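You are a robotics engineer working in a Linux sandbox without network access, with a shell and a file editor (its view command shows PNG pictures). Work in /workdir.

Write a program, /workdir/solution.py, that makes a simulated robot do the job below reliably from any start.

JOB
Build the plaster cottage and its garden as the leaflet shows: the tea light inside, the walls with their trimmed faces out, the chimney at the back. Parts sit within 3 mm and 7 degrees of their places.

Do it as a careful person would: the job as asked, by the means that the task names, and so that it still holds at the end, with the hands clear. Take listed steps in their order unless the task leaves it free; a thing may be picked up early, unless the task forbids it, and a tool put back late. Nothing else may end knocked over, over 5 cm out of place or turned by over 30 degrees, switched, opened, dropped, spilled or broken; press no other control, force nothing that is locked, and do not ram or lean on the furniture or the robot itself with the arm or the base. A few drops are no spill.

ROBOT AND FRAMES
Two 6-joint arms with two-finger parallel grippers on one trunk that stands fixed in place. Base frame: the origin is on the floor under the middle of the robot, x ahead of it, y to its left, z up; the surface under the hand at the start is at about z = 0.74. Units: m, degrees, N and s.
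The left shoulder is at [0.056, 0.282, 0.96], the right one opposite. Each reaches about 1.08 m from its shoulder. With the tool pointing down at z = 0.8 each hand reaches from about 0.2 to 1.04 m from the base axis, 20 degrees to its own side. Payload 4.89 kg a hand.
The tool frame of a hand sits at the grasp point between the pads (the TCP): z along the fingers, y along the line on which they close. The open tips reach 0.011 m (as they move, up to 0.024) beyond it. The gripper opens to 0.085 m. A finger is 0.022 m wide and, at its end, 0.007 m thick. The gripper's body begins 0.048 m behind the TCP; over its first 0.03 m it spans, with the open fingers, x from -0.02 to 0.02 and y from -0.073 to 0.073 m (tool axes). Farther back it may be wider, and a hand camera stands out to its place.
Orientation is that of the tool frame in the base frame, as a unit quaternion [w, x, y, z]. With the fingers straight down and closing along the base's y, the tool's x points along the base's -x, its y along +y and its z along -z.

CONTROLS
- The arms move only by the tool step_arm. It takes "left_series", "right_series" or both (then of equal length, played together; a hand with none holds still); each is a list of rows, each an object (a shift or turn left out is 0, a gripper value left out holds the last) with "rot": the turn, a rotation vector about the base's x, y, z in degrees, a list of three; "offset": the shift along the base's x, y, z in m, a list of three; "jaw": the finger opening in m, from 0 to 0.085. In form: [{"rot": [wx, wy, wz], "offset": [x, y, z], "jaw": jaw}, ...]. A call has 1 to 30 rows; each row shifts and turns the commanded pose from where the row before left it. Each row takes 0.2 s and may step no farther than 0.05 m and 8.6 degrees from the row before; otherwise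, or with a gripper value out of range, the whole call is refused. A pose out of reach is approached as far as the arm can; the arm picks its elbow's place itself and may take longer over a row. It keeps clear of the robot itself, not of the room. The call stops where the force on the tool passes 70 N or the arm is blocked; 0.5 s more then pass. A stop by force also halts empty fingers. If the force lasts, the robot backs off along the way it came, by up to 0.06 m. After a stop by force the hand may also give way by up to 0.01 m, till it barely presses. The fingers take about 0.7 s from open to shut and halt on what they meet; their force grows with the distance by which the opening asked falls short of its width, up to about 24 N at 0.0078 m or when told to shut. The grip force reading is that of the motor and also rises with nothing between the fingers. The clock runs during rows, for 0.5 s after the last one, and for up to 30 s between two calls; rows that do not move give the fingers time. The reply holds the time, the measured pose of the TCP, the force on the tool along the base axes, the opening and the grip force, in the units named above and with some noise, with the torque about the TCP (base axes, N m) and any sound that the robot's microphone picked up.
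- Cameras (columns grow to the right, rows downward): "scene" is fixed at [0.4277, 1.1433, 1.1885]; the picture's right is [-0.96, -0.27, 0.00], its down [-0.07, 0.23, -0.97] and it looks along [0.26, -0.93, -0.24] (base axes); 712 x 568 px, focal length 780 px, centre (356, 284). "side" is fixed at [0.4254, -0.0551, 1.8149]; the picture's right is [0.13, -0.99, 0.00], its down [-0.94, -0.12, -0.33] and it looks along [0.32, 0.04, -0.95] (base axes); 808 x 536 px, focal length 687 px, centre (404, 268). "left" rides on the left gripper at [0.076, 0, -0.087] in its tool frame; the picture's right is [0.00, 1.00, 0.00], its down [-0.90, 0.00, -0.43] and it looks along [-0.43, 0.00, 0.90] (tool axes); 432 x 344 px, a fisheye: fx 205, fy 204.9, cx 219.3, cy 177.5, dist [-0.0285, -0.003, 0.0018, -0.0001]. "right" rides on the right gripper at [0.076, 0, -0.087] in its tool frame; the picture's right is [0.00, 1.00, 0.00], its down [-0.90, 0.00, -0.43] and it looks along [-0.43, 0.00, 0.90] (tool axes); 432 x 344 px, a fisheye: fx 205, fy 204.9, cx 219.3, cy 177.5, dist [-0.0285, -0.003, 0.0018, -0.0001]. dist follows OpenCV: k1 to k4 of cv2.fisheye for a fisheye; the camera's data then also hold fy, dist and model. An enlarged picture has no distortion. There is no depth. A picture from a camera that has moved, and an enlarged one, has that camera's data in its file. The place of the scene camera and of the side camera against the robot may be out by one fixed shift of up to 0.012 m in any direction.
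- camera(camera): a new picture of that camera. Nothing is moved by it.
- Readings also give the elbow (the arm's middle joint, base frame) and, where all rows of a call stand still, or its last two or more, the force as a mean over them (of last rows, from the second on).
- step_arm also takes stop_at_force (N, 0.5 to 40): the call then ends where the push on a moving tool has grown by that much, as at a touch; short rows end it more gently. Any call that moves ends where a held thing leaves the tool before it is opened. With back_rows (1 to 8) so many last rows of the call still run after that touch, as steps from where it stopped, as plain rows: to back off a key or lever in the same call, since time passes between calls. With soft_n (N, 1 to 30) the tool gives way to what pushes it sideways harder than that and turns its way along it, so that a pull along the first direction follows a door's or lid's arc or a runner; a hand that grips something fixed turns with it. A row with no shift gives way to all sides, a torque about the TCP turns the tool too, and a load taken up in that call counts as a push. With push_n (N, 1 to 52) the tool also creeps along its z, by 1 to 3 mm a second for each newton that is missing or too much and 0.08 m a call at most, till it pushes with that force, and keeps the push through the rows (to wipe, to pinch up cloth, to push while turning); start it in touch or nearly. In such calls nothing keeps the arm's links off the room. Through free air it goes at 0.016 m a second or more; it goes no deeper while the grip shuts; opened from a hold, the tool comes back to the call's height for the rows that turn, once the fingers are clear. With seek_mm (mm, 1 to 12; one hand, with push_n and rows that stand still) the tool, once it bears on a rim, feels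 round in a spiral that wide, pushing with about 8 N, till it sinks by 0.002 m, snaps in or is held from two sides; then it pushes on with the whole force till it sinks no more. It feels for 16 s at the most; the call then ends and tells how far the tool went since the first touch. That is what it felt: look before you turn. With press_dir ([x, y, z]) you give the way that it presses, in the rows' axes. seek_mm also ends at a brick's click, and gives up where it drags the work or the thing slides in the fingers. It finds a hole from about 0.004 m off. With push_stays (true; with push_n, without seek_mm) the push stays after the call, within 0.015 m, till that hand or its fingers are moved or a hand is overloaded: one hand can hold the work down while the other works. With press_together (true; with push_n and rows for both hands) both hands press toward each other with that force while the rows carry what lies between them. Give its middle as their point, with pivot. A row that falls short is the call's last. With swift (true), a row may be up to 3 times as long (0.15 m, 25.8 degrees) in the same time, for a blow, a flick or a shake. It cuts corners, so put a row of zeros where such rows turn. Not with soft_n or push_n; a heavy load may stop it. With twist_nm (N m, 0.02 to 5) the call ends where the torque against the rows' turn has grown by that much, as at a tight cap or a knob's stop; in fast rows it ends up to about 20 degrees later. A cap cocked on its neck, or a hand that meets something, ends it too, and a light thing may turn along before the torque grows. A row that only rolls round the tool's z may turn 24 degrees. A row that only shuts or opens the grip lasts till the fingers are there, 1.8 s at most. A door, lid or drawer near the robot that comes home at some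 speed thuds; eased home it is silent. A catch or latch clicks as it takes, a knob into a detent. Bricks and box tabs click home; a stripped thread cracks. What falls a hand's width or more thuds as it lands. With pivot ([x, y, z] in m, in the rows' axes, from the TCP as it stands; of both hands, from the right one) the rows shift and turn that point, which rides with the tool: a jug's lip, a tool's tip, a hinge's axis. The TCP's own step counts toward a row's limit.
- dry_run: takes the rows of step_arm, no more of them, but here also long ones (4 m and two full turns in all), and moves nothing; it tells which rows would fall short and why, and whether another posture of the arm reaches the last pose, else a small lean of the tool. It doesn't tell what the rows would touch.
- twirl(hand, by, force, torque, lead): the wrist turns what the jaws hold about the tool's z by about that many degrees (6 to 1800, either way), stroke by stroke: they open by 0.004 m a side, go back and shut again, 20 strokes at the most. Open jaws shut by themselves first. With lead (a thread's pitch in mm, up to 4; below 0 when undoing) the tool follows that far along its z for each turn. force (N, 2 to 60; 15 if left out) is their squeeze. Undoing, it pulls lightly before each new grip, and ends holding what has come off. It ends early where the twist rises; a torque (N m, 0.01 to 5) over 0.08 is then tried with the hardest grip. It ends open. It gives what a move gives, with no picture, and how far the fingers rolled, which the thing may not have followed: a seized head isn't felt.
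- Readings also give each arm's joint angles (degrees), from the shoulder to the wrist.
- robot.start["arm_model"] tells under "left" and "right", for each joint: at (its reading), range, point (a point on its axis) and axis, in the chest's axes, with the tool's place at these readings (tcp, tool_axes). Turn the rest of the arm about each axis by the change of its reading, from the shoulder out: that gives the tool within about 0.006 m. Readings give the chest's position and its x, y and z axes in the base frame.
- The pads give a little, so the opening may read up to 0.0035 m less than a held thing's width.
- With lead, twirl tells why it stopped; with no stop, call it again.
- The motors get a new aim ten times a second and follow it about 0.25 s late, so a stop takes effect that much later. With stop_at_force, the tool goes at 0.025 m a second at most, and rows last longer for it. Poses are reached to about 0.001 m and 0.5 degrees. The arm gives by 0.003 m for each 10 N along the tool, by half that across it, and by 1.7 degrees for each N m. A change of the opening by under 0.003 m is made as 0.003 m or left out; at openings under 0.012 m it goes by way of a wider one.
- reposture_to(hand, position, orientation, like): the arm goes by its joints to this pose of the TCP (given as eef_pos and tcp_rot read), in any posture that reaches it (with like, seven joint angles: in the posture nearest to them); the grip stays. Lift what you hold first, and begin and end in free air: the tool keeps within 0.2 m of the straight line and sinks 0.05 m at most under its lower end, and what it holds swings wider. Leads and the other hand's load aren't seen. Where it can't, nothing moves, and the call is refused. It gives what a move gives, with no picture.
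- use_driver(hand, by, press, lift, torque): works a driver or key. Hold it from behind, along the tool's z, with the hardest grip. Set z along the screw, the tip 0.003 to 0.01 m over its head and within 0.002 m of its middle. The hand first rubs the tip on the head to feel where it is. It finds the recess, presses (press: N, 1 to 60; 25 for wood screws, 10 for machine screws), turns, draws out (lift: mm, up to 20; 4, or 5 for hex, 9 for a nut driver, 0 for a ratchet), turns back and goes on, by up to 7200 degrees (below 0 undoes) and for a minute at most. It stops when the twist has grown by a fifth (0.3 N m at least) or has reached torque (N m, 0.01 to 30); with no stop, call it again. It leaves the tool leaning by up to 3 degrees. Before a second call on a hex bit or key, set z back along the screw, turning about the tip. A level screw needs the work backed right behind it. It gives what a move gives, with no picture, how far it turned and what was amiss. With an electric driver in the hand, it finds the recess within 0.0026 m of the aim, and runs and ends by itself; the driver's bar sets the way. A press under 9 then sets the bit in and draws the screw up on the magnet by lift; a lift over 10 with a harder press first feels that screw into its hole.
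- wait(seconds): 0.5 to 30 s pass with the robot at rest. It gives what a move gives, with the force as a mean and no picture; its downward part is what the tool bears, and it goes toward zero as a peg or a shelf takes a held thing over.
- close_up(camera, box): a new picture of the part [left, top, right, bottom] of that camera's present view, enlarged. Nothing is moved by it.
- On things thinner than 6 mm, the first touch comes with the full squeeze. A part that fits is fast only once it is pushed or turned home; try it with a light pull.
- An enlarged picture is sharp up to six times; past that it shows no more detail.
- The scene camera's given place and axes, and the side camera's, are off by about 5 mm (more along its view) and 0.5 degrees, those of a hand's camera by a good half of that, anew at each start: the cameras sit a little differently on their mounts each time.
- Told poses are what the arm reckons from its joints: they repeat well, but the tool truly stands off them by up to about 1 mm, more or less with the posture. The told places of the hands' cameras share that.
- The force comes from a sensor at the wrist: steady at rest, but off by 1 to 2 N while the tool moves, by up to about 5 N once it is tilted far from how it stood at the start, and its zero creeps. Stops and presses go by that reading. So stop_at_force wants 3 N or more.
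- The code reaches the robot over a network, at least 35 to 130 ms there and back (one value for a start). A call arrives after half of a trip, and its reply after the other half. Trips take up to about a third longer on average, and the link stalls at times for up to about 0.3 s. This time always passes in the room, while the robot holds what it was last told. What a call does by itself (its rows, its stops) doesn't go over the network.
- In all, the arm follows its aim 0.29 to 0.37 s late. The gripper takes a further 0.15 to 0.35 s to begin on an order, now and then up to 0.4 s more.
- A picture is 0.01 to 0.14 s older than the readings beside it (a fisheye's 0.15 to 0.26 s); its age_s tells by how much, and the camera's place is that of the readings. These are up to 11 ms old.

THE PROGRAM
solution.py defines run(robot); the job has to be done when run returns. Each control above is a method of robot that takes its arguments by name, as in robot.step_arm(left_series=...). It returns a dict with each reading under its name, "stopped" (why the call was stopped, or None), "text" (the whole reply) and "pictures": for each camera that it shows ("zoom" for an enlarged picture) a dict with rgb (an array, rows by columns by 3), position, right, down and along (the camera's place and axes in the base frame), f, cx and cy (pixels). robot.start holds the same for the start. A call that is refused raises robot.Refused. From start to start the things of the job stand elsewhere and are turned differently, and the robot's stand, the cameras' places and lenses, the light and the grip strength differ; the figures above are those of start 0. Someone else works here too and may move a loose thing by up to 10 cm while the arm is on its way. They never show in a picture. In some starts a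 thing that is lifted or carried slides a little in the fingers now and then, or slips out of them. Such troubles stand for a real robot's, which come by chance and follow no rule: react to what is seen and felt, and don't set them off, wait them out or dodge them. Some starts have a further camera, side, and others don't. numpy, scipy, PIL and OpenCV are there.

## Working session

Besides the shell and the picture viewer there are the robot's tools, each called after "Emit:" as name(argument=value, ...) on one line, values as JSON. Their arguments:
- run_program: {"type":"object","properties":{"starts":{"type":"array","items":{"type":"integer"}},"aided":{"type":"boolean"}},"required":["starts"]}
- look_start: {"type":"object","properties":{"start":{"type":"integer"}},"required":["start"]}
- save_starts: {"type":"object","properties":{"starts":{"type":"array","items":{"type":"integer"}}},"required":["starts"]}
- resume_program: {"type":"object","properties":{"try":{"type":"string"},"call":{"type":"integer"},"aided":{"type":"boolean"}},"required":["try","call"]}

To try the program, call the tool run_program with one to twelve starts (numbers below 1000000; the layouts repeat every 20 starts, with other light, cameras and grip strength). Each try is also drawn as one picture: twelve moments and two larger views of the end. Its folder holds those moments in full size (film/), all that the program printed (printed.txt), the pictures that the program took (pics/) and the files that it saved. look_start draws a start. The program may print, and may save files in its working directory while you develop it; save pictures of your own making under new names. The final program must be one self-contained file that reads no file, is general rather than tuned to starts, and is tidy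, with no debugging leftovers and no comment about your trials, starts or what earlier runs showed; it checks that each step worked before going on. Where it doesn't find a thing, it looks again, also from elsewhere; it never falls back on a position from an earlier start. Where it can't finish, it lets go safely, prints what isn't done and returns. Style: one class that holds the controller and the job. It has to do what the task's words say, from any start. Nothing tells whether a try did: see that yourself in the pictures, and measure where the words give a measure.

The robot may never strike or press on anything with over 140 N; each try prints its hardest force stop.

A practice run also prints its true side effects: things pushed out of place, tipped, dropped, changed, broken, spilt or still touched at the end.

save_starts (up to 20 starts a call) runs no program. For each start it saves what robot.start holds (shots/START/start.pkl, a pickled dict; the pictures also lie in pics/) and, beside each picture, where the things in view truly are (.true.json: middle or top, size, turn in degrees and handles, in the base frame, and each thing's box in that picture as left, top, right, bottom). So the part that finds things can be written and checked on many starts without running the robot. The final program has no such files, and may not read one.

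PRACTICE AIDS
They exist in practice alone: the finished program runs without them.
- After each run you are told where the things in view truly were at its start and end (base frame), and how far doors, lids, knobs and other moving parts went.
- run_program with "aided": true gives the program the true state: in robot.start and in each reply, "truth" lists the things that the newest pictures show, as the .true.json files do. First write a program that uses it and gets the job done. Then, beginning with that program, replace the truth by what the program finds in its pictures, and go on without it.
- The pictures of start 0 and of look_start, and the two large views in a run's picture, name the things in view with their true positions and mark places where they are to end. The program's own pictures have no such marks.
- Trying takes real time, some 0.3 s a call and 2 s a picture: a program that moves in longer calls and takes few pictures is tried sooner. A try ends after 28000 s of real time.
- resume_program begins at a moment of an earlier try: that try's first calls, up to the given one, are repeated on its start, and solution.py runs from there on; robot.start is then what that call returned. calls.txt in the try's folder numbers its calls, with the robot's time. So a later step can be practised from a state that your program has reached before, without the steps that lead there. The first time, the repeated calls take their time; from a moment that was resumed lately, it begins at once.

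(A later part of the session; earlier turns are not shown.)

```bash
cd /workdir && cat src/c_vision.py src/d_find.py
```

```text
# ---------------------------------------------------------------- pictures

# Hue (from, to, in degrees) and least saturation of each colour, once the table is made grey.
HUES = {"green": (88, 135, 0.22), "pale green": (60, 140, 0.10), "leaf": (112, 165, 0.30), "lime": (58, 94, 0.45),
        "red": (-22, 19, 0.42), "amber": (22, 58, 0.28), "wood": (18, 66, 0.13), "blue": (185, 240, 0.25)}


def make_view(picture, mount, balance):
    """A picture with its camera's pose; mount corrects the told pose and balance the colour cast."""
    told = np.eye(4)
    told[:3, :3] = Rotation.from_matrix(np.c_[picture["right"], picture["down"], picture["along"]]).as_matrix()
    told[:3, 3] = picture["position"]
    rgb = np.asarray(picture["rgb"], np.float32) * np.asarray(balance, np.float32)
    tones = cv2.GaussianBlur(rgb @ np.float32([[0.3, 1.0, 0.4], [0.5, -1.0, 0.4], [0.2, 0.0, -0.8]]), (0, 0), 0.8)
    slopes = [cv2.Scharr(tones, cv2.CV_32F, *order, scale=1 / 32) for order in ((1, 0), (0, 1))]
    grain = float(np.median(length(np.dstack(slopes))))
    return Record(rgb=rgb, told=told, camera=told @ mount, slopes=slopes, grain=max(grain, 0.35), masks={},
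                  hsv=cv2.cvtColor(cv2.GaussianBlur(rgb, (0, 0), 0.8), cv2.COLOR_RGB2HSV),
                  size=np.array(rgb.shape[1::-1]), focal=np.array([picture["f"], picture.get("fy", picture["f"])]),
                  centre=np.array([picture["cx"], picture["cy"]]) - 0.5,
                  bend=np.array(picture["dist"]) if picture.get("model") == "fisheye" else None)


def bent(angles, bend):
    return angles * np.polyval([*bend[::-1], 1], angles ** 2)


def project(view, points):
    local = carry(invert(view.camera), points)
    if view.bend is None:
        flat = local[..., :2] / np.maximum(local[..., 2:], 1e-4)
    else:
        flat = unit(local[..., :2]) * bent(np.arctan2(length(local[..., :2]), local[..., 2]), view.bend)[..., None]
    return flat * view.focal + view.centre


def rays(view, pixels):
    flat = (np.asarray(pixels, float) - view.centre) / view.focal
    if view.bend is None:
        angles = np.arctan(length(flat))
    else:
        angles = length(flat)
        for _ in range(8):
            angles = angles + length(flat) - bent(angles, view.bend)
    return np.concatenate([unit(flat) * np.sin(angles)[..., None], np.cos(angles)[..., None]], -1) @ view.camera[:3, :3].T


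def on_level(view, pixels, height):
    """Where the rays of the pixels meet a level plane."""
    ways = rays(view, pixels)
    return view.camera[:3, 3] + ways * ((height - view.camera[2, 3]) / np.minimum(ways[..., 2:], -1e-3))


def in_view(view, pixels, border=2):
    return ((pixels > border) & (pixels < view.size - 1 - border)).all(axis=-1)


def read(image, pixels):
    """Values of an image at a table of pixels."""
    return cv2.remap(image, np.asarray(pixels, np.float32), None, cv2.INTER_LINEAR, borderMode=cv2.BORDER_REPLICATE)


def colour_mask(view, colour):
    """From 0 to 1, how well each pixel has the colour."""
    if colour not in view.masks:
        hue, saturation, value = cv2.split(view.hsv)
        if colour.startswith("not "):
            mask = 1 - colour_mask(view, colour[4:])
        elif colour == "dark":
            mask = np.clip((0.55 - value / cv2.dilate(value, np.ones((3, 3)), iterations=20)) / 0.15, 0, 1)
        elif colour == "grey":
            mask = np.clip((0.30 - saturation) / 0.08, 0, 1) * np.clip((value - 55) / 20, 0, 1)
        else:
            low, high, least = HUES[colour]
            inside = (high - low) / 2 - np.abs(wrap(hue - (low + high) / 2, 360))
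            mask = np.clip(inside / 6 + 0.5, 0, 1) * np.clip((saturation / least - 0.75) * 2, 0, 1) * (value > 25)
        view.masks[colour] = mask.astype(np.float32)
    return view.masks[colour]


def covered(eye, points, planes, margin):
    """Which points a convex piece, grown by the margin, hides from the eye."""
    at_point = points @ planes[:, :3].T + planes[:, 3] - margin
    change = (eye - points) @ planes[:, :3].T
    crossing = -at_point / np.where(np.abs(change) < 1e-9, 1e-9, change)
    enter = np.where(change < -1e-9, crossing, 0).max(axis=1)
    leave = np.where(change >= -1e-9, crossing, 1).min(axis=1)
    return enter < np.minimum(leave, 1)


def hidden(eye, points, blockers):
    """Which points lie behind a blocker (pose, solid, margin)."""
    behind, ways = np.zeros(len(points), bool), unit(points - eye)
    for frame, solid, margin in blockers:
        centres = carry(frame, solid.centres) - eye
        close = length(centres) ** 2 - np.maximum(ways @ centres.T, 0) ** 2 < (solid.radii + 2 * abs(margin)) ** 2
        back = invert(frame)
        for k in np.flatnonzero(close.any(axis=0)):
            chosen = np.flatnonzero(close[:, k] & ~behind)
            behind[chosen] = covered(carry(back, eye), carry(back, points[chosen]), solid.planes[k], margin)
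    return behind


def unhidden(view, points, blockers):
    """Which points are in the picture, behind neither the fingers nor a blocker."""
    return in_view(view, project(view, points)) & ~hidden(view.camera[:3, 3], points, (view.fingers, *blockers))


def colour_scores(view, marks, frames, blockers=()):
    """For each colour of a shape's marks and each pose, how well its spots lie on that colour in the picture."""
    frames = np.asarray(frames)
    scores = []
    for colour, rows in marks.items():
        if len(rows):
            points = rows[:, :3] @ frames[:, :3, :3].transpose(0, 2, 1) + frames[:, None, :3, 3]
            normals = rows[:, 3:] @ frames[:, :3, :3].transpose(0, 2, 1)
            seen = (unit(view.camera[:3, 3] - points) * normals).sum(axis=-1) > 0.15
            seen[seen] = unhidden(view, points[seen], blockers)
            hits = (read(colour_mask(view, colour), project(view, points)) * seen).sum(axis=1)
            scores.append((hits + 0.25) / (seen.sum(axis=1) + 0.5))
    return np.array(scores)


# ---------------------------------------------------------------- fitting a shape to the edges in a picture

INDEPENDENT_SAMPLES = 30
USUAL_SLIDE = np.array([0.4 * MM, 2.6 * MM, 1.0 * DEG])


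def visible_edges(view, shape, frame, blockers, wanted=True):
    """The shape's edge samples that the view shows: their points, pixels and normals in the picture."""
    toward = unit(carry(invert(frame), view.camera[:3, 3]) - shape.points)
    first, second = (toward * shape.first).sum(axis=1), (toward * shape.second).sum(axis=1)
    chosen = np.flatnonzero(np.where(shape.outline_only, first * second < 0, np.maximum(first, second) > 0.03) & wanted)
    own = [(frame, shape.solid, -0.1 * MM)] if len(shape.pieces) > 1 else []
    chosen = chosen[unhidden(view, carry(frame, shape.points[chosen]), [*own, *blockers])]
    points = carry(frame, shape.points[chosen])
    pixels = project(view, points)
    along = project(view, points + shape.directions[chosen] @ frame[:3, :3].T * MM) - pixels
    scale = view.focal[0] * MM / length(points - view.camera[:3, 3])
    keep = length(along) > 0.25 * scale
    return points[keep], pixels[keep], unit(along[keep])[:, ::-1] * [1, -1]


def edge_peaks(view, pixels, normals, reach):
    """Offsets and strengths (0 to 1) of the picture's edges along each normal, one column for each pixel step."""
    steps = np.arange(-reach - 3, reach + 4)
    at = pixels[:, None] + steps[None, :, None] * normals[:, None]
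    beside = normals[:, None, ::-1] * [1.5, -1.5]
    dx, dy = (sum(read(slope, at + k * beside) for k in (-1, 0, 1)) / 3 for slope in view.slopes)
    nx, ny = normals[:, None, :1], normals[:, None, 1:]
    across, along = length(dx * nx + dy * ny), length(dy * nx - dx * ny)
    before, here, after = across[:, 2:-4], across[:, 3:-3], across[:, 4:-2]
    sharp = here - np.minimum(across[:, :-6], across[:, 6:]) - view.grain
    peak = (here >= before) & (here > after) & (here > 2 * along[:, 3:-3]) & (sharp > 0) & in_view(view, at[:, 3:-3])
    offsets = steps[3:-3] + 0.5 * (before - after) / np.minimum(before - 2 * here + after, -1e-6) * peak
    return offsets, np.where(peak, sharp / (np.abs(sharp) + 3 * view.grain), 0)


def motion(view, points, pixels, normals, pivot):
    """Pixels by which each edge sample moves across its edge, for each shift and turn in the pivot's axes."""
    axes = pivot[:3, :3].T
    ways = [np.broadcast_to(axis, points.shape) for axis in axes] + [np.cross(axis, points - pivot[:3, 3]) for axis in axes]
    return np.stack([((project(view, points + 1e-5 * way) - pixels) * normals).sum(axis=1) / 1e-5 for way in ways], axis=1)


def nearest_peaks(offsets, strengths, expected, width):
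    """For each sample the offset of its likeliest edge, and a weight that fades with the distance."""
    weights = strengths * np.exp(-0.5 * ((offsets - expected[:, None]) / width) ** 2)
    best = weights.argmax(axis=1)[:, None]
    return np.take_along_axis(offsets, best, 1)[:, 0], np.take_along_axis(weights, best, 1)[:, 0]


def best_guess(offsets, strengths, moves, spans):
    """Of many changes within the spans, the one that lays most samples on edges."""
    count = min(5000, 25 ** len(spans))
    guesses = np.random.default_rng(0).uniform(-1, 1, (count, len(spans))) * spans
    guesses[0] = 0
    width = max(1.0, 0.7 * float(np.sqrt(((moves * spans) ** 2).sum(axis=1).mean())) / count ** (1 / len(spans)))
    reach = offsets.shape[1] // 2
    worth = np.zeros_like(strengths)
    for step in range(-int(2.5 * width) - 1, int(2.5 * width) + 2):
        worth = np.maximum(worth, np.roll(strengths, step, axis=1) * np.exp(-0.5 * (step / width) ** 2))
    columns = np.clip(np.rint(guesses @ moves.T).astype(int) + reach, 0, 2 * reach)
    scores = worth[np.arange(len(moves)), columns].mean(axis=1) * (1 - 0.03 * ((guesses / spans) ** 2).mean(axis=1))
    return guesses[scores.argmax()], width


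def fit(views, shape, start, spans, blockers=(), pivot=None):
    """The pose near start at which the shape's edges lie on those in the views.

    spans gives how far it may shift and turn along the pivot's axes (upright through the shape if left out);
    a span of 0 locks that freedom. share tells how much of the visible edge was found.
    """
    spans = np.array(spans, float)
    free = spans > 0
    pivot = pose(carry(start, shape.middle)) if pivot is None else pivot
    change = np.zeros(6)
    found = Record(pose=start)
    for scope in (1, 0.3, 0, 0):
        edges = [(view, *visible_edges(view, shape, found.pose, blockers)) for view in views]
        edges = [entry for entry in edges if len(entry[1]) >= 12]
        if not edges:
            return Record(pose=start, share=0.0, count=0, change=np.zeros(6))
        moves = np.vstack([motion(*entry, pivot @ pose(change[:3])) for entry in edges])[:, free]
        reach = int(min(80, np.percentile(np.abs(moves) @ spans[free], 90) * scope)) + 4
        offsets, strengths = np.concatenate([edge_peaks(view, pixels, normals, reach) for view, _, pixels, normals in edges], axis=1)
        step, width = best_guess(offsets, strengths, moves, spans[free] * scope) if scope else (np.zeros(free.sum()), 1.0)
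        prior = np.diag((2 / spans[free]) ** 2) * len(moves) / INDEPENDENT_SAMPLES
        for width in (1.5 * width, width, max(0.9, width / 2), max(0.9, width / 2)):
            target, weights = nearest_peaks(offsets, strengths, moves @ step, width)
            step = np.linalg.solve((moves.T * weights) @ moves + prior, (moves.T * weights) @ target - prior @ change[free])
        change[free] += step
        target, weights = nearest_peaks(offsets, strengths, moves @ step, 1.5)
        found = Record(pose=pivot @ pose(change[:3], change[3:]) @ invert(pivot) @ start, change=change,
                       share=float(np.minimum(weights / 0.5, 1).mean()), count=len(moves))
    return found


def steps_along(profile):
    """Places and strengths (0 to 1) of the sharp steps in a row of colours."""
    slope = length(np.gradient(cv2.GaussianBlur(np.log(profile + 15), (1, 0), 0, sigmaY=0.8), axis=0))
    before, here, after = slope[2:-4], slope[3:-3], slope[4:-2]
    sharp = here - np.maximum(np.minimum(slope[:-6], slope[6:]), np.median(slope))
    peaks = np.flatnonzero((here >= before) & (here > after) & (sharp > 0.35 * here))
    places = peaks + 3 + 0.5 * (before - after)[peaks] / (before - 2 * here + after)[peaks]
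    return places, sharp[peaks] / (sharp[peaks] + 0.012)


def fit_edge_on(view, shape, start, pads):
    """The pose of a panel that may have slid and turned between the pads, seen edge on.

    Its corners show as steps in the colours along its edge, and no other step may lie between them.
    """
    middles = (np.abs(shape.directions[:, 1]) > 0.9) & (np.abs(shape.points[:, 1]) < 0.1 * MM)
    corners = carry(invert(pads), visible_edges(view, shape, start, (), middles)[0])
    eye = carry(invert(pads), view.camera[:3, 3]) * [1, 0, 1]

    def bearings(changes):
        dx, dz, turn = changes.T[..., None]
        x, z = corners[:, 0], corners[:, 2]
        return np.arctan2(x * np.cos(turn) + z * np.sin(turn) + dx - eye[0], z * np.cos(turn) - x * np.sin(turn) + dz - eye[2]) * view.focal[0]

    if len(corners) < 2:
        return Record(pose=start, share=0.0, change=np.zeros(3))
    corners = corners[np.argsort(bearings(np.zeros(3)))]
    known = bearings(np.zeros(3))
    line = np.arange(known[0] - 0.25 * view.focal[0], known[-1] + 0.25 * view.focal[0])
    ways = np.c_[np.sin(line / view.focal[0]), 0 * line, np.cos(line / view.focal[0])]
    strip = eye + (np.interp(line, known, length(corners - eye))[:, None] * ways)[:, None] + box([0], np.linspace(-2.2, 2.2, 11), [0]) * MM
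    places, strengths = steps_along(read(view.rgb, project(view, carry(pads, strip))).mean(axis=1))
    places += line[0]
    fine = np.arange(line[0], line[-1], 0.25)
    worth = (strengths * np.exp(-0.5 * ((fine[:, None] - places) / 1.3) ** 2)).max(axis=1, initial=0)
    passed = np.r_[0, np.cumsum(strengths ** 2)]
    changes = box(np.linspace(-6, 6, 31), np.linspace(-4, 20, 61), np.linspace(-12, 12, 61)) * [MM, MM, DEG]
    at = np.sort(bearings(changes), axis=1)
    strays = np.maximum(passed[np.searchsorted(places, at[:, 1:] - 3)] - passed[np.searchsorted(places, at[:, :-1] + 3)], 0)
    scores = np.interp(at, fine, worth).sum(axis=1) - 0.7 * strays.sum(axis=1) - 0.16 * length(changes / USUAL_SLIDE)
    change = changes[scores.argmax()]
    for _ in range(3):
        at = bearings(change)
        moves = (bearings(change + np.eye(3) * 1e-6) - at).T / 1e-6
        target, weights = nearest_peaks(np.r_[places, 0] - at[:, None], np.r_[strengths, 0], np.zeros(len(at)), 1.5)
        prior = np.diag(0.25 / USUAL_SLIDE ** 2)
        change = change + np.linalg.solve((moves.T * weights) @ moves + prior, (moves.T * weights) @ target - prior @ change)
    return Record(pose=pads @ pose((change[0], 0, change[1]), (0, change[2], 0)) @ invert(pads) @ start, change=change,
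                  share=float(np.minimum(weights / 0.5, 1).mean()))


def calibrate(views, shape, frame, mount, table, blockers):
    """The camera's true seat on its hand, and the shape's pose, from several views of it standing on the table."""
    prior = np.diag(1 / np.array([3 * MM] * 3 + [0.4 * DEG] * 3 + [0.05, 0.05, 1.0 * MM, 1e-6, 1e-6, 0.2]) ** 2)
    sightings = []
    for view in views:
        view.camera = view.told @ mount
        seen = fit([view], shape, frame, [9 * MM, 9 * MM, 5 * MM, 0, 0, 2 * DEG], blockers).pose
        seen = fit([view], shape, seen, [1.5 * MM, 1.5 * MM, 3 * MM, DEG, DEG, DEG / 2], blockers)
        if seen.share > 0.4:
            points, pixels, normals = visible_edges(view, shape, seen.pose, blockers)
            target, weights = nearest_peaks(*edge_peaks(view, pixels, normals, 4), np.zeros(len(points)), 1.0)
            sightings.append((view, carry(invert(seen.pose), points), pixels + normals * target[:, None], normals, weights))
    for _ in range(4 if sightings else 0):
        known = np.r_[mount[:3, 3], turn_between(np.eye(4), mount), 0, 0, frame[2, 3] - table, np.cross(UP, frame[:3, 2])[:2], 0]
        matrix, side = prior.copy(), -prior @ known
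        for view, local, goal, normals, weights in sightings:
            view.camera = view.told @ mount
            points = carry(frame, local)
            pixels = project(view, points)
            moves = np.c_[-motion(view, points, pixels, normals, view.camera), motion(view, points, pixels, normals, pose(frame[:3, 3]))]
            weights = weights * 150 / weights.sum()
            matrix += (moves.T * weights) @ moves
            side += (moves.T * weights) @ ((goal - pixels) * normals).sum(axis=1)
        step = np.linalg.solve(matrix, side)
        mount = mount @ pose(step[:3], step[3:6])
        frame = pose(frame[:3, 3] + step[6:9], step[9:]) @ pose(-frame[:3, 3]) @ frame
    return mount, frame, len(sightings)


def colour_balance(view, table, tint):
    """Gains for red, green and blue that give the table its usual tint."""
    pixels = project(view, box(np.linspace(0.58, 1.0, 22), np.linspace(-0.55, 0.55, 56), [table]))
    colours = read(view.rgb, pixels[in_view(view, pixels, 30)][None])[0]
    colours = colours[(colours.min(axis=1) > 50) & (colours.max(axis=1) < 250)]
    if len(colours) < 50:
        return np.ones(3)
    return tint / np.median(colours / colours[:, 1:2], axis=0)


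# ---------------------------------------------------------------- finding things

# What gives each kind away: a colour, its height (mm) and the least and most area of its patch (mm squared).
CLUES = {"base": ("green", 16, 9000, 60000), "rack": ("wood", 25, 9000, 80000), "leaflet": ("red", 52, 600, 4000),
         "roof": ("red", 40, 3000, 22000), "tree": ("leaf", 42, 400, 2400), "toadstool": ("red", 30, 300, 1500),
         "frog": ("lime", 8, 250, 1500), "light": ("amber", 26, 8, 250), "chimney": ("dark", 25, 30, 400)}
# The least turn after which a kind looks the same again; 0 for round ones.
PERIODS = {"light": 0, "tree": 0, "toadstool": 0, "chimney": 90 * DEG, "rack": 180 * DEG}
STANDING = 5 * DEG
# The tilts (degrees, about its x) at which a kind lies on its side, and others at which it may come to rest.
PANEL_TILTS = ((90, -90), (0, 15, -15, 35, -35, 55, -55, 72, -72, 105, -105))
TILTS = {"door gable": PANEL_TILTS, "heart gable": PANEL_TILTS, "wall": PANEL_TILTS, "fence": PANEL_TILTS,
         "roof": ((), (0, 15, -15)), "chimney": ((85,), (0, 45, 180)), "light": ((90,), (0, 25)),
         "tree": ((93,), (0, 25, 70, 115)), "toadstool": ((76,), (0, 25, 50, 105, 180)), "frog": ((), (0, 25, -25, 180))}


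def period(kind):
    return PERIODS.get(kind, 360 * DEG)


def patches(view, colour, height, least, most):
    """Where patches of the colour with a fitting area lie, taken to be at that height."""
    mask = (colour_mask(view, colour) > 0.5).astype(np.uint8)
    _, _, figures, middles = cv2.connectedComponentsWithStats(mask)
    corners = on_level(view, middles[1:, None] + [(0, 0), (1, 0), (0, 1)], height)
    slant = np.abs(rays(view, middles[1:])[:, 2])
    areas = figures[1:, 4] * length(np.cross(corners[:, 1] - corners[:, 0], corners[:, 2] - corners[:, 0])) * slant
    return corners[(areas > least) & (areas < most) & (slant > 0.3), 0]


def scan(view, marks, anchor, point, yaws, reach):
    """For each yaw the upright pose with the best colours that has the shape's anchor near the point; best first."""
    frames = np.array([shifted(upright(0, 0, 0, yaw) @ pose(-anchor), point) for yaw in yaws])
    for scope in (reach, reach / 3):
        steps = np.linspace(-scope, scope, 7)
        offsets = box(steps, steps, [0])
        tried = np.repeat(frames[:, None], len(offsets), axis=1)
        tried[..., :3, 3] += offsets
        scores = colour_scores(view, marks, tried.reshape(-1, 4, 4)).mean(axis=0).reshape(len(frames), -1)
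        weights = np.exp((scores - scores.max(axis=1, keepdims=True)) / 0.01)
        frames[:, :3, 3] += weights @ offsets / weights.sum(axis=1, keepdims=True)
    best = scores.max(axis=1)
    return [frames[k] for k in np.argsort(-best) if best[k] > max(0.5, best.max() - 0.1)]


def rate(views, shape, found, blockers):
    """Adds to a fit its merit, from 0 to 1 for edges and colours together, and the part of the shape that is in plain sight."""
    scores = np.mean([colour_scores(view, shape.marks, [found.pose], blockers) for view in views], axis=0)
    found.merit = found.share * (scores.mean() + scores.min()) / 2
    found.whole = np.mean([unhidden(view, carry(found.pose, shape.points[::3]), blockers) for view in views])
    return found


def judge(view, kind, frame, shift, turn, blockers):
    """Fits and rates a thing that may have slid and turned on its level."""
    spans = [shift, shift, 0, 0, 0, turn if period(kind) or tilt_of(frame) > STANDING else 0]
    return rate([view], SHAPES[kind], fit([view], SHAPES[kind], frame, spans, blockers), blockers)


def search(view, kind, table, blockers, riders, wanted):
    """Things of this kind that stand on the table in the view, best first.

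    riders are blockers that stand on the thing, in its axes; wanted tells where to consider it.
    """
    colour, height, least, most = CLUES[kind]
    shape, results = SHAPES[kind], []
    anchor = np.array([0.125, 0.03, height * MM] if kind == "leaflet" else [0, 0, height * MM])
    step = 30 * DEG if shape.radius < 0.1 else 15 * DEG
    yaws = np.arange(0, period(kind) or step, step)
    marks = {name: rows[~hidden(UP / 2, rows[:, :3], riders)] for name, rows in shape.marks.items() if kind != "roof" or name == colour}
    for point in filter(wanted, patches(view, colour, table + height * MM, least * MM ** 2, most * MM ** 2)):
        frames = scan(view, marks, anchor, point, yaws, min(shape.radius / 3, 0.045))
        tries = [judge(view, kind, frame, min(shape.radius / 5, 0.02), step * 0.7,
                       blockers + [(frame @ seat, *rest) for seat, *rest in riders]) for frame in frames[:8]]
        results += sorted(tries, key=lambda found: -found.merit)[:1]
    return sorted(results, key=lambda found: -found.merit)


def rack_contents(view, frame, blockers):
    """The rack's pose, turned the right way round, and the kind and fit of the panel in each slot."""
    options = []
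    for rack, gables in product((frame, frame @ upright(0, 0, 0, np.pi)), permutations(("door gable", "heart gable"))):
        kinds = (*gables, "wall", "wall", "fence", "fence")
        slots = [rack @ upright(x * MM, y * MM, FLOOR * MM) for _, x, y in RACK_SLOTS]
        panels = []
        for k, (kind, slot) in enumerate(zip(kinds, slots)):
            others = [(slots[j], SHAPES[kinds[j]].solid, 2 * MM) for j in range(len(slots)) if j != k]
            tries = [judge(view, kind, slot @ upright(0, 0, 0, yaw), 2 * MM, 2 * DEG, blockers + others)
                     for yaw in ((0,) if kind == "fence" else (0, np.pi))]
            panels.append((kind, max(tries, key=lambda found: found.merit)))
        options.append((sum(found.merit for _, found in panels), rack, panels))
    return max(options, key=lambda option: option[0])[1:]


def table_end(view, table):
    """The y of the straight dark step where the table ends on the right, or None."""
    ys = np.arange(-0.45, -1.1, -0.003)
    points = box(np.linspace(0.66, 1.16, 40), ys, [table])
    brightness = np.log(read(view.rgb, project(view, points).reshape(40, -1, 2)).mean(axis=2) + 10)
    seen = unhidden(view, points, ()).reshape(40, -1)
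    steps = np.median((brightness[:, :-4] - brightness[:, 4:]) * (seen[:, :-4] & seen[:, 4:]), axis=0)
    return ys[steps.argmax() + 2] if steps.max() > 0.06 else None


# ---------------------------------------------------------------- finding a part that has fallen

HUNT_RADIUS, HUNT_PIXEL, HUNT_BORDER, DIRECTIONS = 0.12, 1.2 * MM, 56, 8


def tipped(kind, tilt):
    """The pose of a part that rests on the origin, tilted by so many degrees."""
    frame = pose(turn=(tilt * DEG, 0, 0))
    return shifted(frame, -np.r_[carry(frame, SHAPES[kind].middle)[:2], carry(frame, SHAPES[kind].corners)[:, 2].min()])


def plumb_view(view, centre):
    """The view as a camera in the same place would take it straight down, framing the hunt round the centre."""
    half, offset = round(HUNT_RADIUS / HUNT_PIXEL) + HUNT_BORDER, (view.camera[:3, 3] - centre) / HUNT_PIXEL
    steps = np.arange(-half, half + 1) * HUNT_PIXEL
    rgb = read(view.rgb, project(view, centre + steps[:, None, None] * X + steps[None, :, None] * Y))
    plumb = make_view({"rgb": rgb, "position": view.camera[:3, 3], "right": Y, "down": X, "along": -UP, "f": offset[2],
                       "cx": half + 0.5 + offset[1], "cy": half + 0.5 + offset[0]}, np.eye(4), 1)
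    plumb.fingers = view.fingers
    return plumb


def edge_map(view, angle):
    """From 0 to 1, how near each pixel lies to an edge whose normal has this angle."""
    dx, dy = view.slopes
    across, along = length(dx * np.cos(angle) + dy * np.sin(angle)), length(dy * np.cos(angle) - dx * np.sin(angle))
    strength = np.maximum(across - 2 * view.grain, 0) / (across + 3 * view.grain) * (across > 2.5 * along)
    return cv2.GaussianBlur(cv2.dilate(strength, np.ones((3, 3))), (0, 0), 1.2)


def likely_poses(view, kind, centre, blockers, count=24):
    """Distinct poses round the centre, of any tilt, at which a part would give edges and colours like those in the view."""
    shape, view = SHAPES[kind], plumb_view(view, centre + UP * 0.02)
    pixels = np.dstack(np.meshgrid(*map(np.arange, view.size))).reshape(-1, 2)
    free = unhidden(view, on_level(view, pixels, centre[2] + 0.02), blockers).reshape(view.size)
    maps = [edge_map(view, k * np.pi / DIRECTIONS) for k in range(DIRECTIONS)] + [colour_mask(view, colour) for colour in shape.marks]
    span = len(free) - 2 * HUNT_BORDER
    windows = np.lib.stride_tricks.sliding_window_view(np.float32(maps) * free, (span, span), axis=(1, 2))[..., ::2, ::2]

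    def response(layers, pixels):
        columns, rows = np.clip(np.rint(pixels).astype(int) - span // 2, 0, 2 * HUNT_BORDER).T
        return windows[layers, rows, columns].mean(axis=0)

    tries = []
    for tilt in sum(TILTS[kind], ()):
        for yaw in np.arange(0, (2 * np.pi if tilt % 180 else period(kind)) or DEG, 5 * MM / shape.radius):
            frame = upright(*centre + UP * FLOOR * MM, yaw) @ tipped(kind, tilt)
            _, pixels, normals = visible_edges(view, shape, frame, ())
            every = slice(0, None, len(pixels) // 100 + 1)
            layers = np.rint(np.arctan2(normals[:, 1], normals[:, 0]) * DIRECTIONS / np.pi).astype(int) % DIRECTIONS
            scores = response(layers[every], pixels[every])
            for layer, marks in enumerate(shape.marks.values(), DIRECTIONS):
                points = carry(frame, marks[:, :3])
                facing = (unit(view.camera[:3, 3] - points) * (marks[:, 3:] @ frame[:3, :3].T)).sum(axis=1) > 0.3
                scores *= 0.5 + 0.5 * response(layer, project(view, points[facing][:30])) if facing.any() else 0.9
            row, column = np.unravel_index(scores.argmax(), scores.shape)
            middle = carry(frame, shape.middle)
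            found = on_level(view, project(view, middle) + 2 * np.array([column, row]) - span // 2, middle[2])
            tries.append((scores.max(), shifted(frame, found - middle)))
    chosen = []
    for _, frame in sorted(tries, key=lambda entry: -entry[0]):
        corners = carry(frame, shape.corners)
        if len(chosen) < count and all(length(corners - carry(other, shape.corners)).mean() > shape.radius / 5 for other in chosen):
            chosen.append(frame)
    return chosen


def hunt(views, kind, frames, blockers):
    """The best fit to all the views of a part that is free to shift and turn from any of these poses."""
    shape, results = SHAPES[kind], []
    for frame in frames:
        middle = carry(frame, shape.middle)
        ray = unit(views[0].camera[:3, 3] - middle)
        frame = fit(views, shape, frame, [2 * MM, 2 * MM, 14 * MM, 0, 0, 0], blockers, pose(middle, np.cross(UP, ray))).pose
        spans = [3 * MM] * 3 + [12 * DEG, 12 * DEG, 12 * DEG * bool(period(kind))]
        found = rate(views, shape, fit(views, shape, frame, spans, blockers, frame @ pose(shape.middle)), blockers)
        found.merit *= min(1.0, found.whole / 0.7)
        results.append(found)
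    return max(results, key=lambda found: found.merit)


def squared_up(kind, frame, table):
    """A fitted pose with its x made level where the part's symmetry allows, and plumb on a known level where it nearly is."""
    if tilt_of(frame) > STANDING:
        turns = np.arange(0, 2 * np.pi, period(kind) or DEG / 2)
        return min((frame @ upright(0, 0, 0, turn) for turn in turns), key=lambda turned: -turned[2, 1])
    levels = table + np.array([0, PLATE, *(place[3] for place in PLACES.values() if place[0] == kind)]) * MM
    level = levels[np.abs(levels - frame[2, 3]).argmin()]
    middle = carry(frame, SHAPES[kind].middle)
    return upright(*middle[:2], level if abs(level - frame[2, 3]) < 3 * MM else frame[2, 3], heading(frame)) @ pose(-SHAPES[kind].middle * (X + Y))
```

```bash
cd /workdir && cat src/e_arm.py src/f_plan.py
```

```text
# ---------------------------------------------------------------- the arms and the room around them

SHOULDERS = {"right": np.array([0.06, -0.42, 0.96]), "left": np.array([0.06, 0.42, 0.96])}
UPPER_ARM, FOREARM, WRIST_ASIDE, WRIST_AHEAD, HAND_LENGTH = 0.425, 0.392, 0.134, 0.1, 0.242
LINK_RADIUS, MOST_ROLL, MOST_TILT, LEAST_SPARE = 0.06, 168 * DEG, 56 * DEG, 5 * MM
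ROW_SHIFT, ROW_TURN, ROWS_A_CALL = 0.045, 8.2 * DEG, 30


def wrist_axes(hand, positions, along):
    """The wrist's centre, the axis that leads to it, and the normal of the arm's plane toward the outside."""
    side = np.sign(SHOULDERS[hand][1])
    wrist = positions - HAND_LENGTH * along
    out = wrist - SHOULDERS[hand]
    bearing = np.arctan2(out[..., 1], out[..., 0]) + side * np.arcsin(np.minimum(WRIST_ASIDE / length(out[..., :2]), 1))
    across = np.stack([-np.sin(bearing), np.cos(bearing), np.zeros_like(bearing)], axis=-1)
    return wrist, unit(np.cross(along, across)), side * across


def posture(hand, tools):
    """For tool poses: the reach to spare, the last joint's roll, the tool's tilt and points along the links."""
    along, facing = tools[..., :3, 2], -tools[..., :3, 0]
    wrist, ahead, outward = wrist_axes(hand, tools[..., :3, 3], along)
    bend = wrist - WRIST_AHEAD * ahead
    end = bend + WRIST_ASIDE * outward
    span = length(end - SHOULDERS[hand])[..., None]
    way = (end - SHOULDERS[hand]) / span
    foot = np.minimum((span ** 2 + UPPER_ARM ** 2 - FOREARM ** 2) / (2 * span), UPPER_ARM)
    elbow = SHOULDERS[hand] + foot * way + np.sqrt(UPPER_ARM ** 2 - foot ** 2) * unit(UP - way * way[..., 2:])
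    return Record(spare=UPPER_ARM + FOREARM - span[..., 0], tilt=np.arccos(np.clip(-along[..., 2], -1, 1)),
                  roll=np.arctan2((facing * np.cross(along, ahead)).sum(axis=-1), (facing * ahead).sum(axis=-1)),
                  links=np.stack([wrist, bend, end, (2 * end + elbow) / 3, (end + 2 * elbow) / 3, elbow], axis=-2))


def strain(hand, tools):
    """How awkward tool poses are for the arm; endless where it can't take them."""
    arm = posture(hand, tools)
    cost = (arm.tilt / (22 * DEG)) ** 2 + (0.015 / np.maximum(arm.spare, 1e-6)) ** 2 + (arm.roll / (170 * DEG)) ** 2
    return np.where((arm.spare > LEAST_SPARE) & (np.abs(arm.roll) < MOST_ROLL) & (arm.tilt < MOST_TILT), cost, np.inf)


def within_reach(hand, tool, spare=0.015):
    """The pose, drawn level toward the shoulder as far as the arm needs."""
    inward = unit((SHOULDERS[hand] - tool[:3, 3]) * [1, 1, 0]) * 3 * MM
    for _ in range(120):
        if posture(hand, tool).spare >= spare:
            break
        tool = shifted(tool, inward)
    return tool


def between(hand, start, end, step=ROW_SHIFT):
    """Poses on a straight line, a row apart, that roll the way round which the last joint allows."""
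    rolls = posture(hand, np.array([start, end])).roll
    count = max(1, int(np.ceil(length(end[:3, 3] - start[:3, 3]) / step)))
    while True:
        shares = np.linspace(0, 1, count + 1)[:, None]
        positions, along = (start[:3, k] + shares * (end[:3, k] - start[:3, k]) for k in (3, 2))
        along, roll = unit(along), rolls[0] + shares * (rolls[1] - rolls[0])
        ahead = wrist_axes(hand, positions, along)[1]
        facing = np.cos(roll) * ahead + np.sin(roll) * np.cross(along, ahead)
        tools = np.tile(np.eye(4), (count + 1, 1, 1))
        tools[:, :3] = np.stack([-facing, np.cross(facing, along), along, positions], axis=-1)
        widest = Rotation.from_matrix(tools[1:, :3, :3] @ tools[:-1, :3, :3].transpose(0, 2, 1)).magnitude().max()
        if widest <= ROW_TURN:
            return list(tools[1:])
        count = max(count + 1, int(count * widest / ROW_TURN))


def make_obstacle(corners):
    """A convex piece together with all that lies under it, so that the way up from a clear pose is clear too."""
    corners = np.vstack([corners, corners * [1, 1, 0]])
    return Record(planes=hull_planes(corners), low=corners.min(axis=0), high=corners.max(axis=0))


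def clearance(points, obstacles, limit):
    """The least distance between points and obstacles, up to the limit."""
    least, low, high = limit, points.min(axis=0) - limit, points.max(axis=0) + limit
    for obstacle in obstacles:
        if (obstacle.low < high).all() and (obstacle.high > low).all():
            near = points[((points > obstacle.low - limit) & (points < obstacle.high + limit)).all(axis=1)]
            least = min(least, outside(obstacle.planes, near).min(initial=limit))
    return least


def room_for(hand, tools, skin, obstacles, limit=0.03):
    """The least clearance of the arm's links and of points that ride on the tool, over all these poses."""
    tools = np.reshape(tools, (-1, 4, 4))
    points = skin @ tools[:, :3, :3].transpose(0, 2, 1) + tools[:, None, :3, 3]
    links = posture(hand, tools).links.reshape(-1, 3)
    return min(clearance(points.reshape(-1, 3), obstacles, limit), clearance(links, obstacles, limit + LINK_RADIUS) - LINK_RADIUS)


def aimed_at(target, yaw, tilt, distance, off_axis=16 * DEG):
    """The tool pose whose camera sees the target from that distance, along a ray tilted from the vertical."""
    tool = pointing_down(yaw, tilt - off_axis)
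    return shifted(tool, target - carry(tool, CAMERA_PLACE + distance * np.array([-np.sin(off_axis), 0, np.cos(off_axis)])))


# ---------------------------------------------------------------- choosing grips

# Ways to take each kind: the point between the pads (mm), the turn of the line on which they close (degrees from y),
# the width, how far the tips reach past the point and how far the pads may sit to one side (mm), and a handicap.
GABLE_GRIPS = [((0, 0, 66), 0, 10, 14, 0, 0), ((20, 0, 56), 0, 10, 12, 0, 0.4), ((-20, 0, 56), 0, 10, 12, 0, 0.4)]
GRIPS = {
    "door gable": GABLE_GRIPS,
    "heart gable": GABLE_GRIPS,
    "wall": [((0, 0, 42), 0, 10, 11, 0, 0), ((16, 0, 44), 0, 10, 11, 0, 0.4), ((-16, 0, 44), 0, 10, 11, 0, 0.4)],
    "fence": [((0, 0, 26), 0, 8, 10, 0, 0), ((13, 0, 26), 0, 8, 10, 0, 0.4), ((-13, 0, 26), 0, 8, 10, 0, 0.4),
              ((0, 0, 26), 90, 61, 8, 3, 2)],
    "roof": [((0, 0, 64), 90, 22, 8, 4, 0), ((0, 18, 64), 90, 22, 8, 4, 1), ((0, -18, 64), 90, 22, 8, 4, 1)],
    "chimney": [((0, 0, 25), 0, 24.8, 8, 4, 0)],
    "light": [((0, 0, 14.5), 0, 35.5, 4.5, 6, 0)],
    "tree": [((0, 0, 42), 0, 32, 8, 5, 0)],
    "toadstool": [((0, 0, 24), 0, 32, 7, 5, 0)],
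    "frog": [((0, 2.75, 6.5), 0, 28, 3, 2, 0), ((0, 0, 6.5), 90, 38.2, 3, 6.5, 1.5)],
}
# Further ways to take a part that has fallen over: the height of the point on it, the line on which the pads close, the width.
LOW_GRIPS = {"door gable": [(42, X, 80)], "heart gable": [(42, X, 80)], "wall": [(30, X, 68), (28, UP, 56)],
             "fence": [(22, X, 61), (19.5, UP, 39)], "roof": [], "chimney": [(25, X, 24.8)], "light": [(11, X, 35.5)],
             "tree": [(40, X, 32)], "toadstool": [(24, X, 32)], "frog": [(5, X, 38.2)]}
LOW_DEPTHS, MOST_CANT = (1, 2, 3.2, 6), 20 * DEG
LEANS = (0, *(sign * lean for lean in (5, 10, 16, 22, 28, 35, 42, 50) for sign in (1, -1)))
# A roof that no square grip reaches is fetched nearer with the pads canted on its ridge.
CANTS = {"roof": (0, 6, -6, 11, -11, 16, -16)}
PLAY, LEAST_ROOM, HOVER = 9 * MM, 1.2 * MM, 45 * MM
CHANGE_OF_HANDS, RELAY = 0.4, 5.0
# For each sort of seat: how far over it a part begins to enter, under which height it is surely in and how widely
# the hand may feel round for it (mm), and how many plain touches come first, since a spiral can twist a panel in the grip.
FITS = {"round": (8, 5.5, 4, 0), "panel": (8, 6, 3, 9), "chimney": (9, 6.5, 4, 0), "roof": (14, 6, 0, 0), "frog": (4, 10, 0, 0),
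        "table": (8, 20, 0, 0)}


def make_spot(support, seat, sort, place=None):
    entry, home, seek, touches = FITS.get(sort, FITS["panel" if period(sort) else "round"])
    return Record(support=support, seat=seat, place=place, entry=entry * MM, home=home * MM, seek=seek, touches=touches)


def symmetries(kind):
    return [upright(0, 0, 0, yaw) for yaw in np.arange(0, 359 * DEG, period(kind) or 15 * DEG)]


@lru_cache(maxsize=None)
def usual_grips(kind):
    """Every grip that suits a standing part of a kind, with the tool's pose in the part's axes."""
    own = [make_obstacle(piece + UP) for piece in SHAPES[kind].pieces]
    grips = []
    for (point, axis, width, depth, aside, handicap), cant in product(GRIPS[kind], CANTS.get(kind, [0])):
        point, width, depth = np.array(point) * MM, (width + abs(cant) * 0.15) * MM, depth * MM
        opening = width + PLAY + abs(cant) * 0.35 * MM
        yaws = (axis, axis + 180) if period(kind) > np.pi else (axis,)
        for yaw, lean, side in product(yaws, LEANS, [0] if cant else {0, aside, -aside}):
            tool = upright(*point, yaw * DEG) @ pose(turn=(cant * DEG, 0, 0)) @ pointing_down(0, lean * DEG)
            tool = tool @ pose((side * MM, 0, depth - tip_reach(width)))
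            too_low = max(0.0, point[2] - depth - carry(tool, gripper(width).skin)[:, 2].min() - abs(cant) * 0.3 * MM)
            tool = shifted(tool, UP * too_low)
            if too_low < 0.4 * depth and clearance(carry(shifted(tool, UP), gripper(opening).skin), own, 0.01) > LEAST_ROOM:
                cost = handicap + 0.3 * bool(side) + 2 * too_low / depth + abs(cant)
                grips += [Record(tool=turn @ tool, width=width, opening=opening, handicap=cost, canted=bool(cant))
                          for turn in symmetries(kind)]
    return grips


def grips_for(kind, frame):
    """The usual grips, and for a fallen part those from above with the pads' lowest corner a little under the point."""
    grips = list(usual_grips(kind))
    for (height, axis, width), sign, lean, depth in product(LOW_GRIPS[kind] * int(tilt_of(frame) > STANDING), (1, -1), LEANS, LOW_DEPTHS):
        across, width = frame[:3, :3] @ axis * sign, width * MM
        point = upright(*carry(frame, UP * height * MM), np.arctan2(-across[0], across[1])) @ pose(turn=X * np.arcsin(across[2]))
        tool = pointing_down(0, lean * DEG)
        pad = carry(tool, gripper_pieces(width)[0])
        lowest = pad[:, 2].min()
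        tool = shifted(tool, (-pad[pad[:, 2] < lowest + 8 * MM, 0].mean(), 0, -lowest - depth * MM))
        grips.append(Record(tool=invert(frame) @ point @ tool, width=width, opening=min(width + PLAY, WIDEST),
                            handicap=2 / depth, canted=False))
    return grips


def crowding(scene, hand, frame, grip):
    """The cost of the tight fit among the scene's obstacles when the part is gripped at this pose."""
    tool = frame @ grip.tool
    key = (hand, grip.opening, (np.round(tool, 4) + 0.0).tobytes())
    if key not in scene.known:
        room = room_for(hand, tool, np.vstack([gripper(grip.width).skin, gripper(grip.opening).skin]), scene.obstacles, 0.015)
        scene.known[key] = (3 * MM / room) ** 2 if room > LEAST_ROOM else np.inf
    return scene.known[key]


def best_move(scene, start, spots, limit, grips=None, hands=HANDS):
    """The cheapest hand, grip and spot for taking the part from start, if any costs less than the limit."""
    grips, best = grips or grips_for(scene.kind, start), None
    grips = [grip for grip in grips if abs((start @ grip.tool)[2, 1]) < np.sin(MOST_CANT) and not (grip.canted and spots[0].place)]
    if not grips:
        return None
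    seats = [(spot, spot.seat @ turn) for spot in spots for turn in symmetries(scene.kind)]
    frames = np.array([start] + [spot.support.pose @ seat for spot, seat in seats])
    tools = frames[:, None] @ np.array([grip.tool for grip in grips])
    usable = (np.abs(tools[..., 2, 1]) < np.sin(MOST_CANT)) & (tools[..., 2, 2] < -np.cos(MOST_TILT))
    usable &= usable[0]
    for hand in hands:
        strains = np.full(usable.shape, np.inf)
        strains[usable] = np.maximum(strain(hand, tools[usable]), strain(hand, shifted(tools[usable], UP * HOVER)) / 2)
        bounds = strains[0] + strains[1:] + [grip.handicap for grip in grips] + CHANGE_OF_HANDS * (hand != scene.hand)
        for j, k in zip(*np.unravel_index(np.argsort(bounds, axis=None), bounds.shape)):
            if not bounds[j, k] < limit:
                break
            cost = bounds[j, k] + crowding(scene, hand, start, grips[k])
            if cost < limit:
                cost += crowding(scene, hand, frames[j + 1], grips[k])
            if cost < limit:
                best, limit = Record(hand=hand, grip=grips[k], spot=seats[j][0], seat=seats[j][1], cost=cost), cost
    return best


def first_move(scene, start, goals, rests):
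    """The move to one of the goals, or to one of the resting spots where two moves are much easier than one."""
    best, grips = best_move(scene, start, goals, np.inf), grips_for(scene.kind, start)
    limit = (best.cost if best else 200) - RELAY
    for rest in rests if limit > 0 else ():
        first = best_move(scene, start, [rest], limit, grips)
        second = first and best_move(scene, rest.support.pose @ first.seat, goals, limit - first.cost)
        if second:
            best, limit = first, first.cost + second.cost
            best.cost = limit + RELAY
    return best
```

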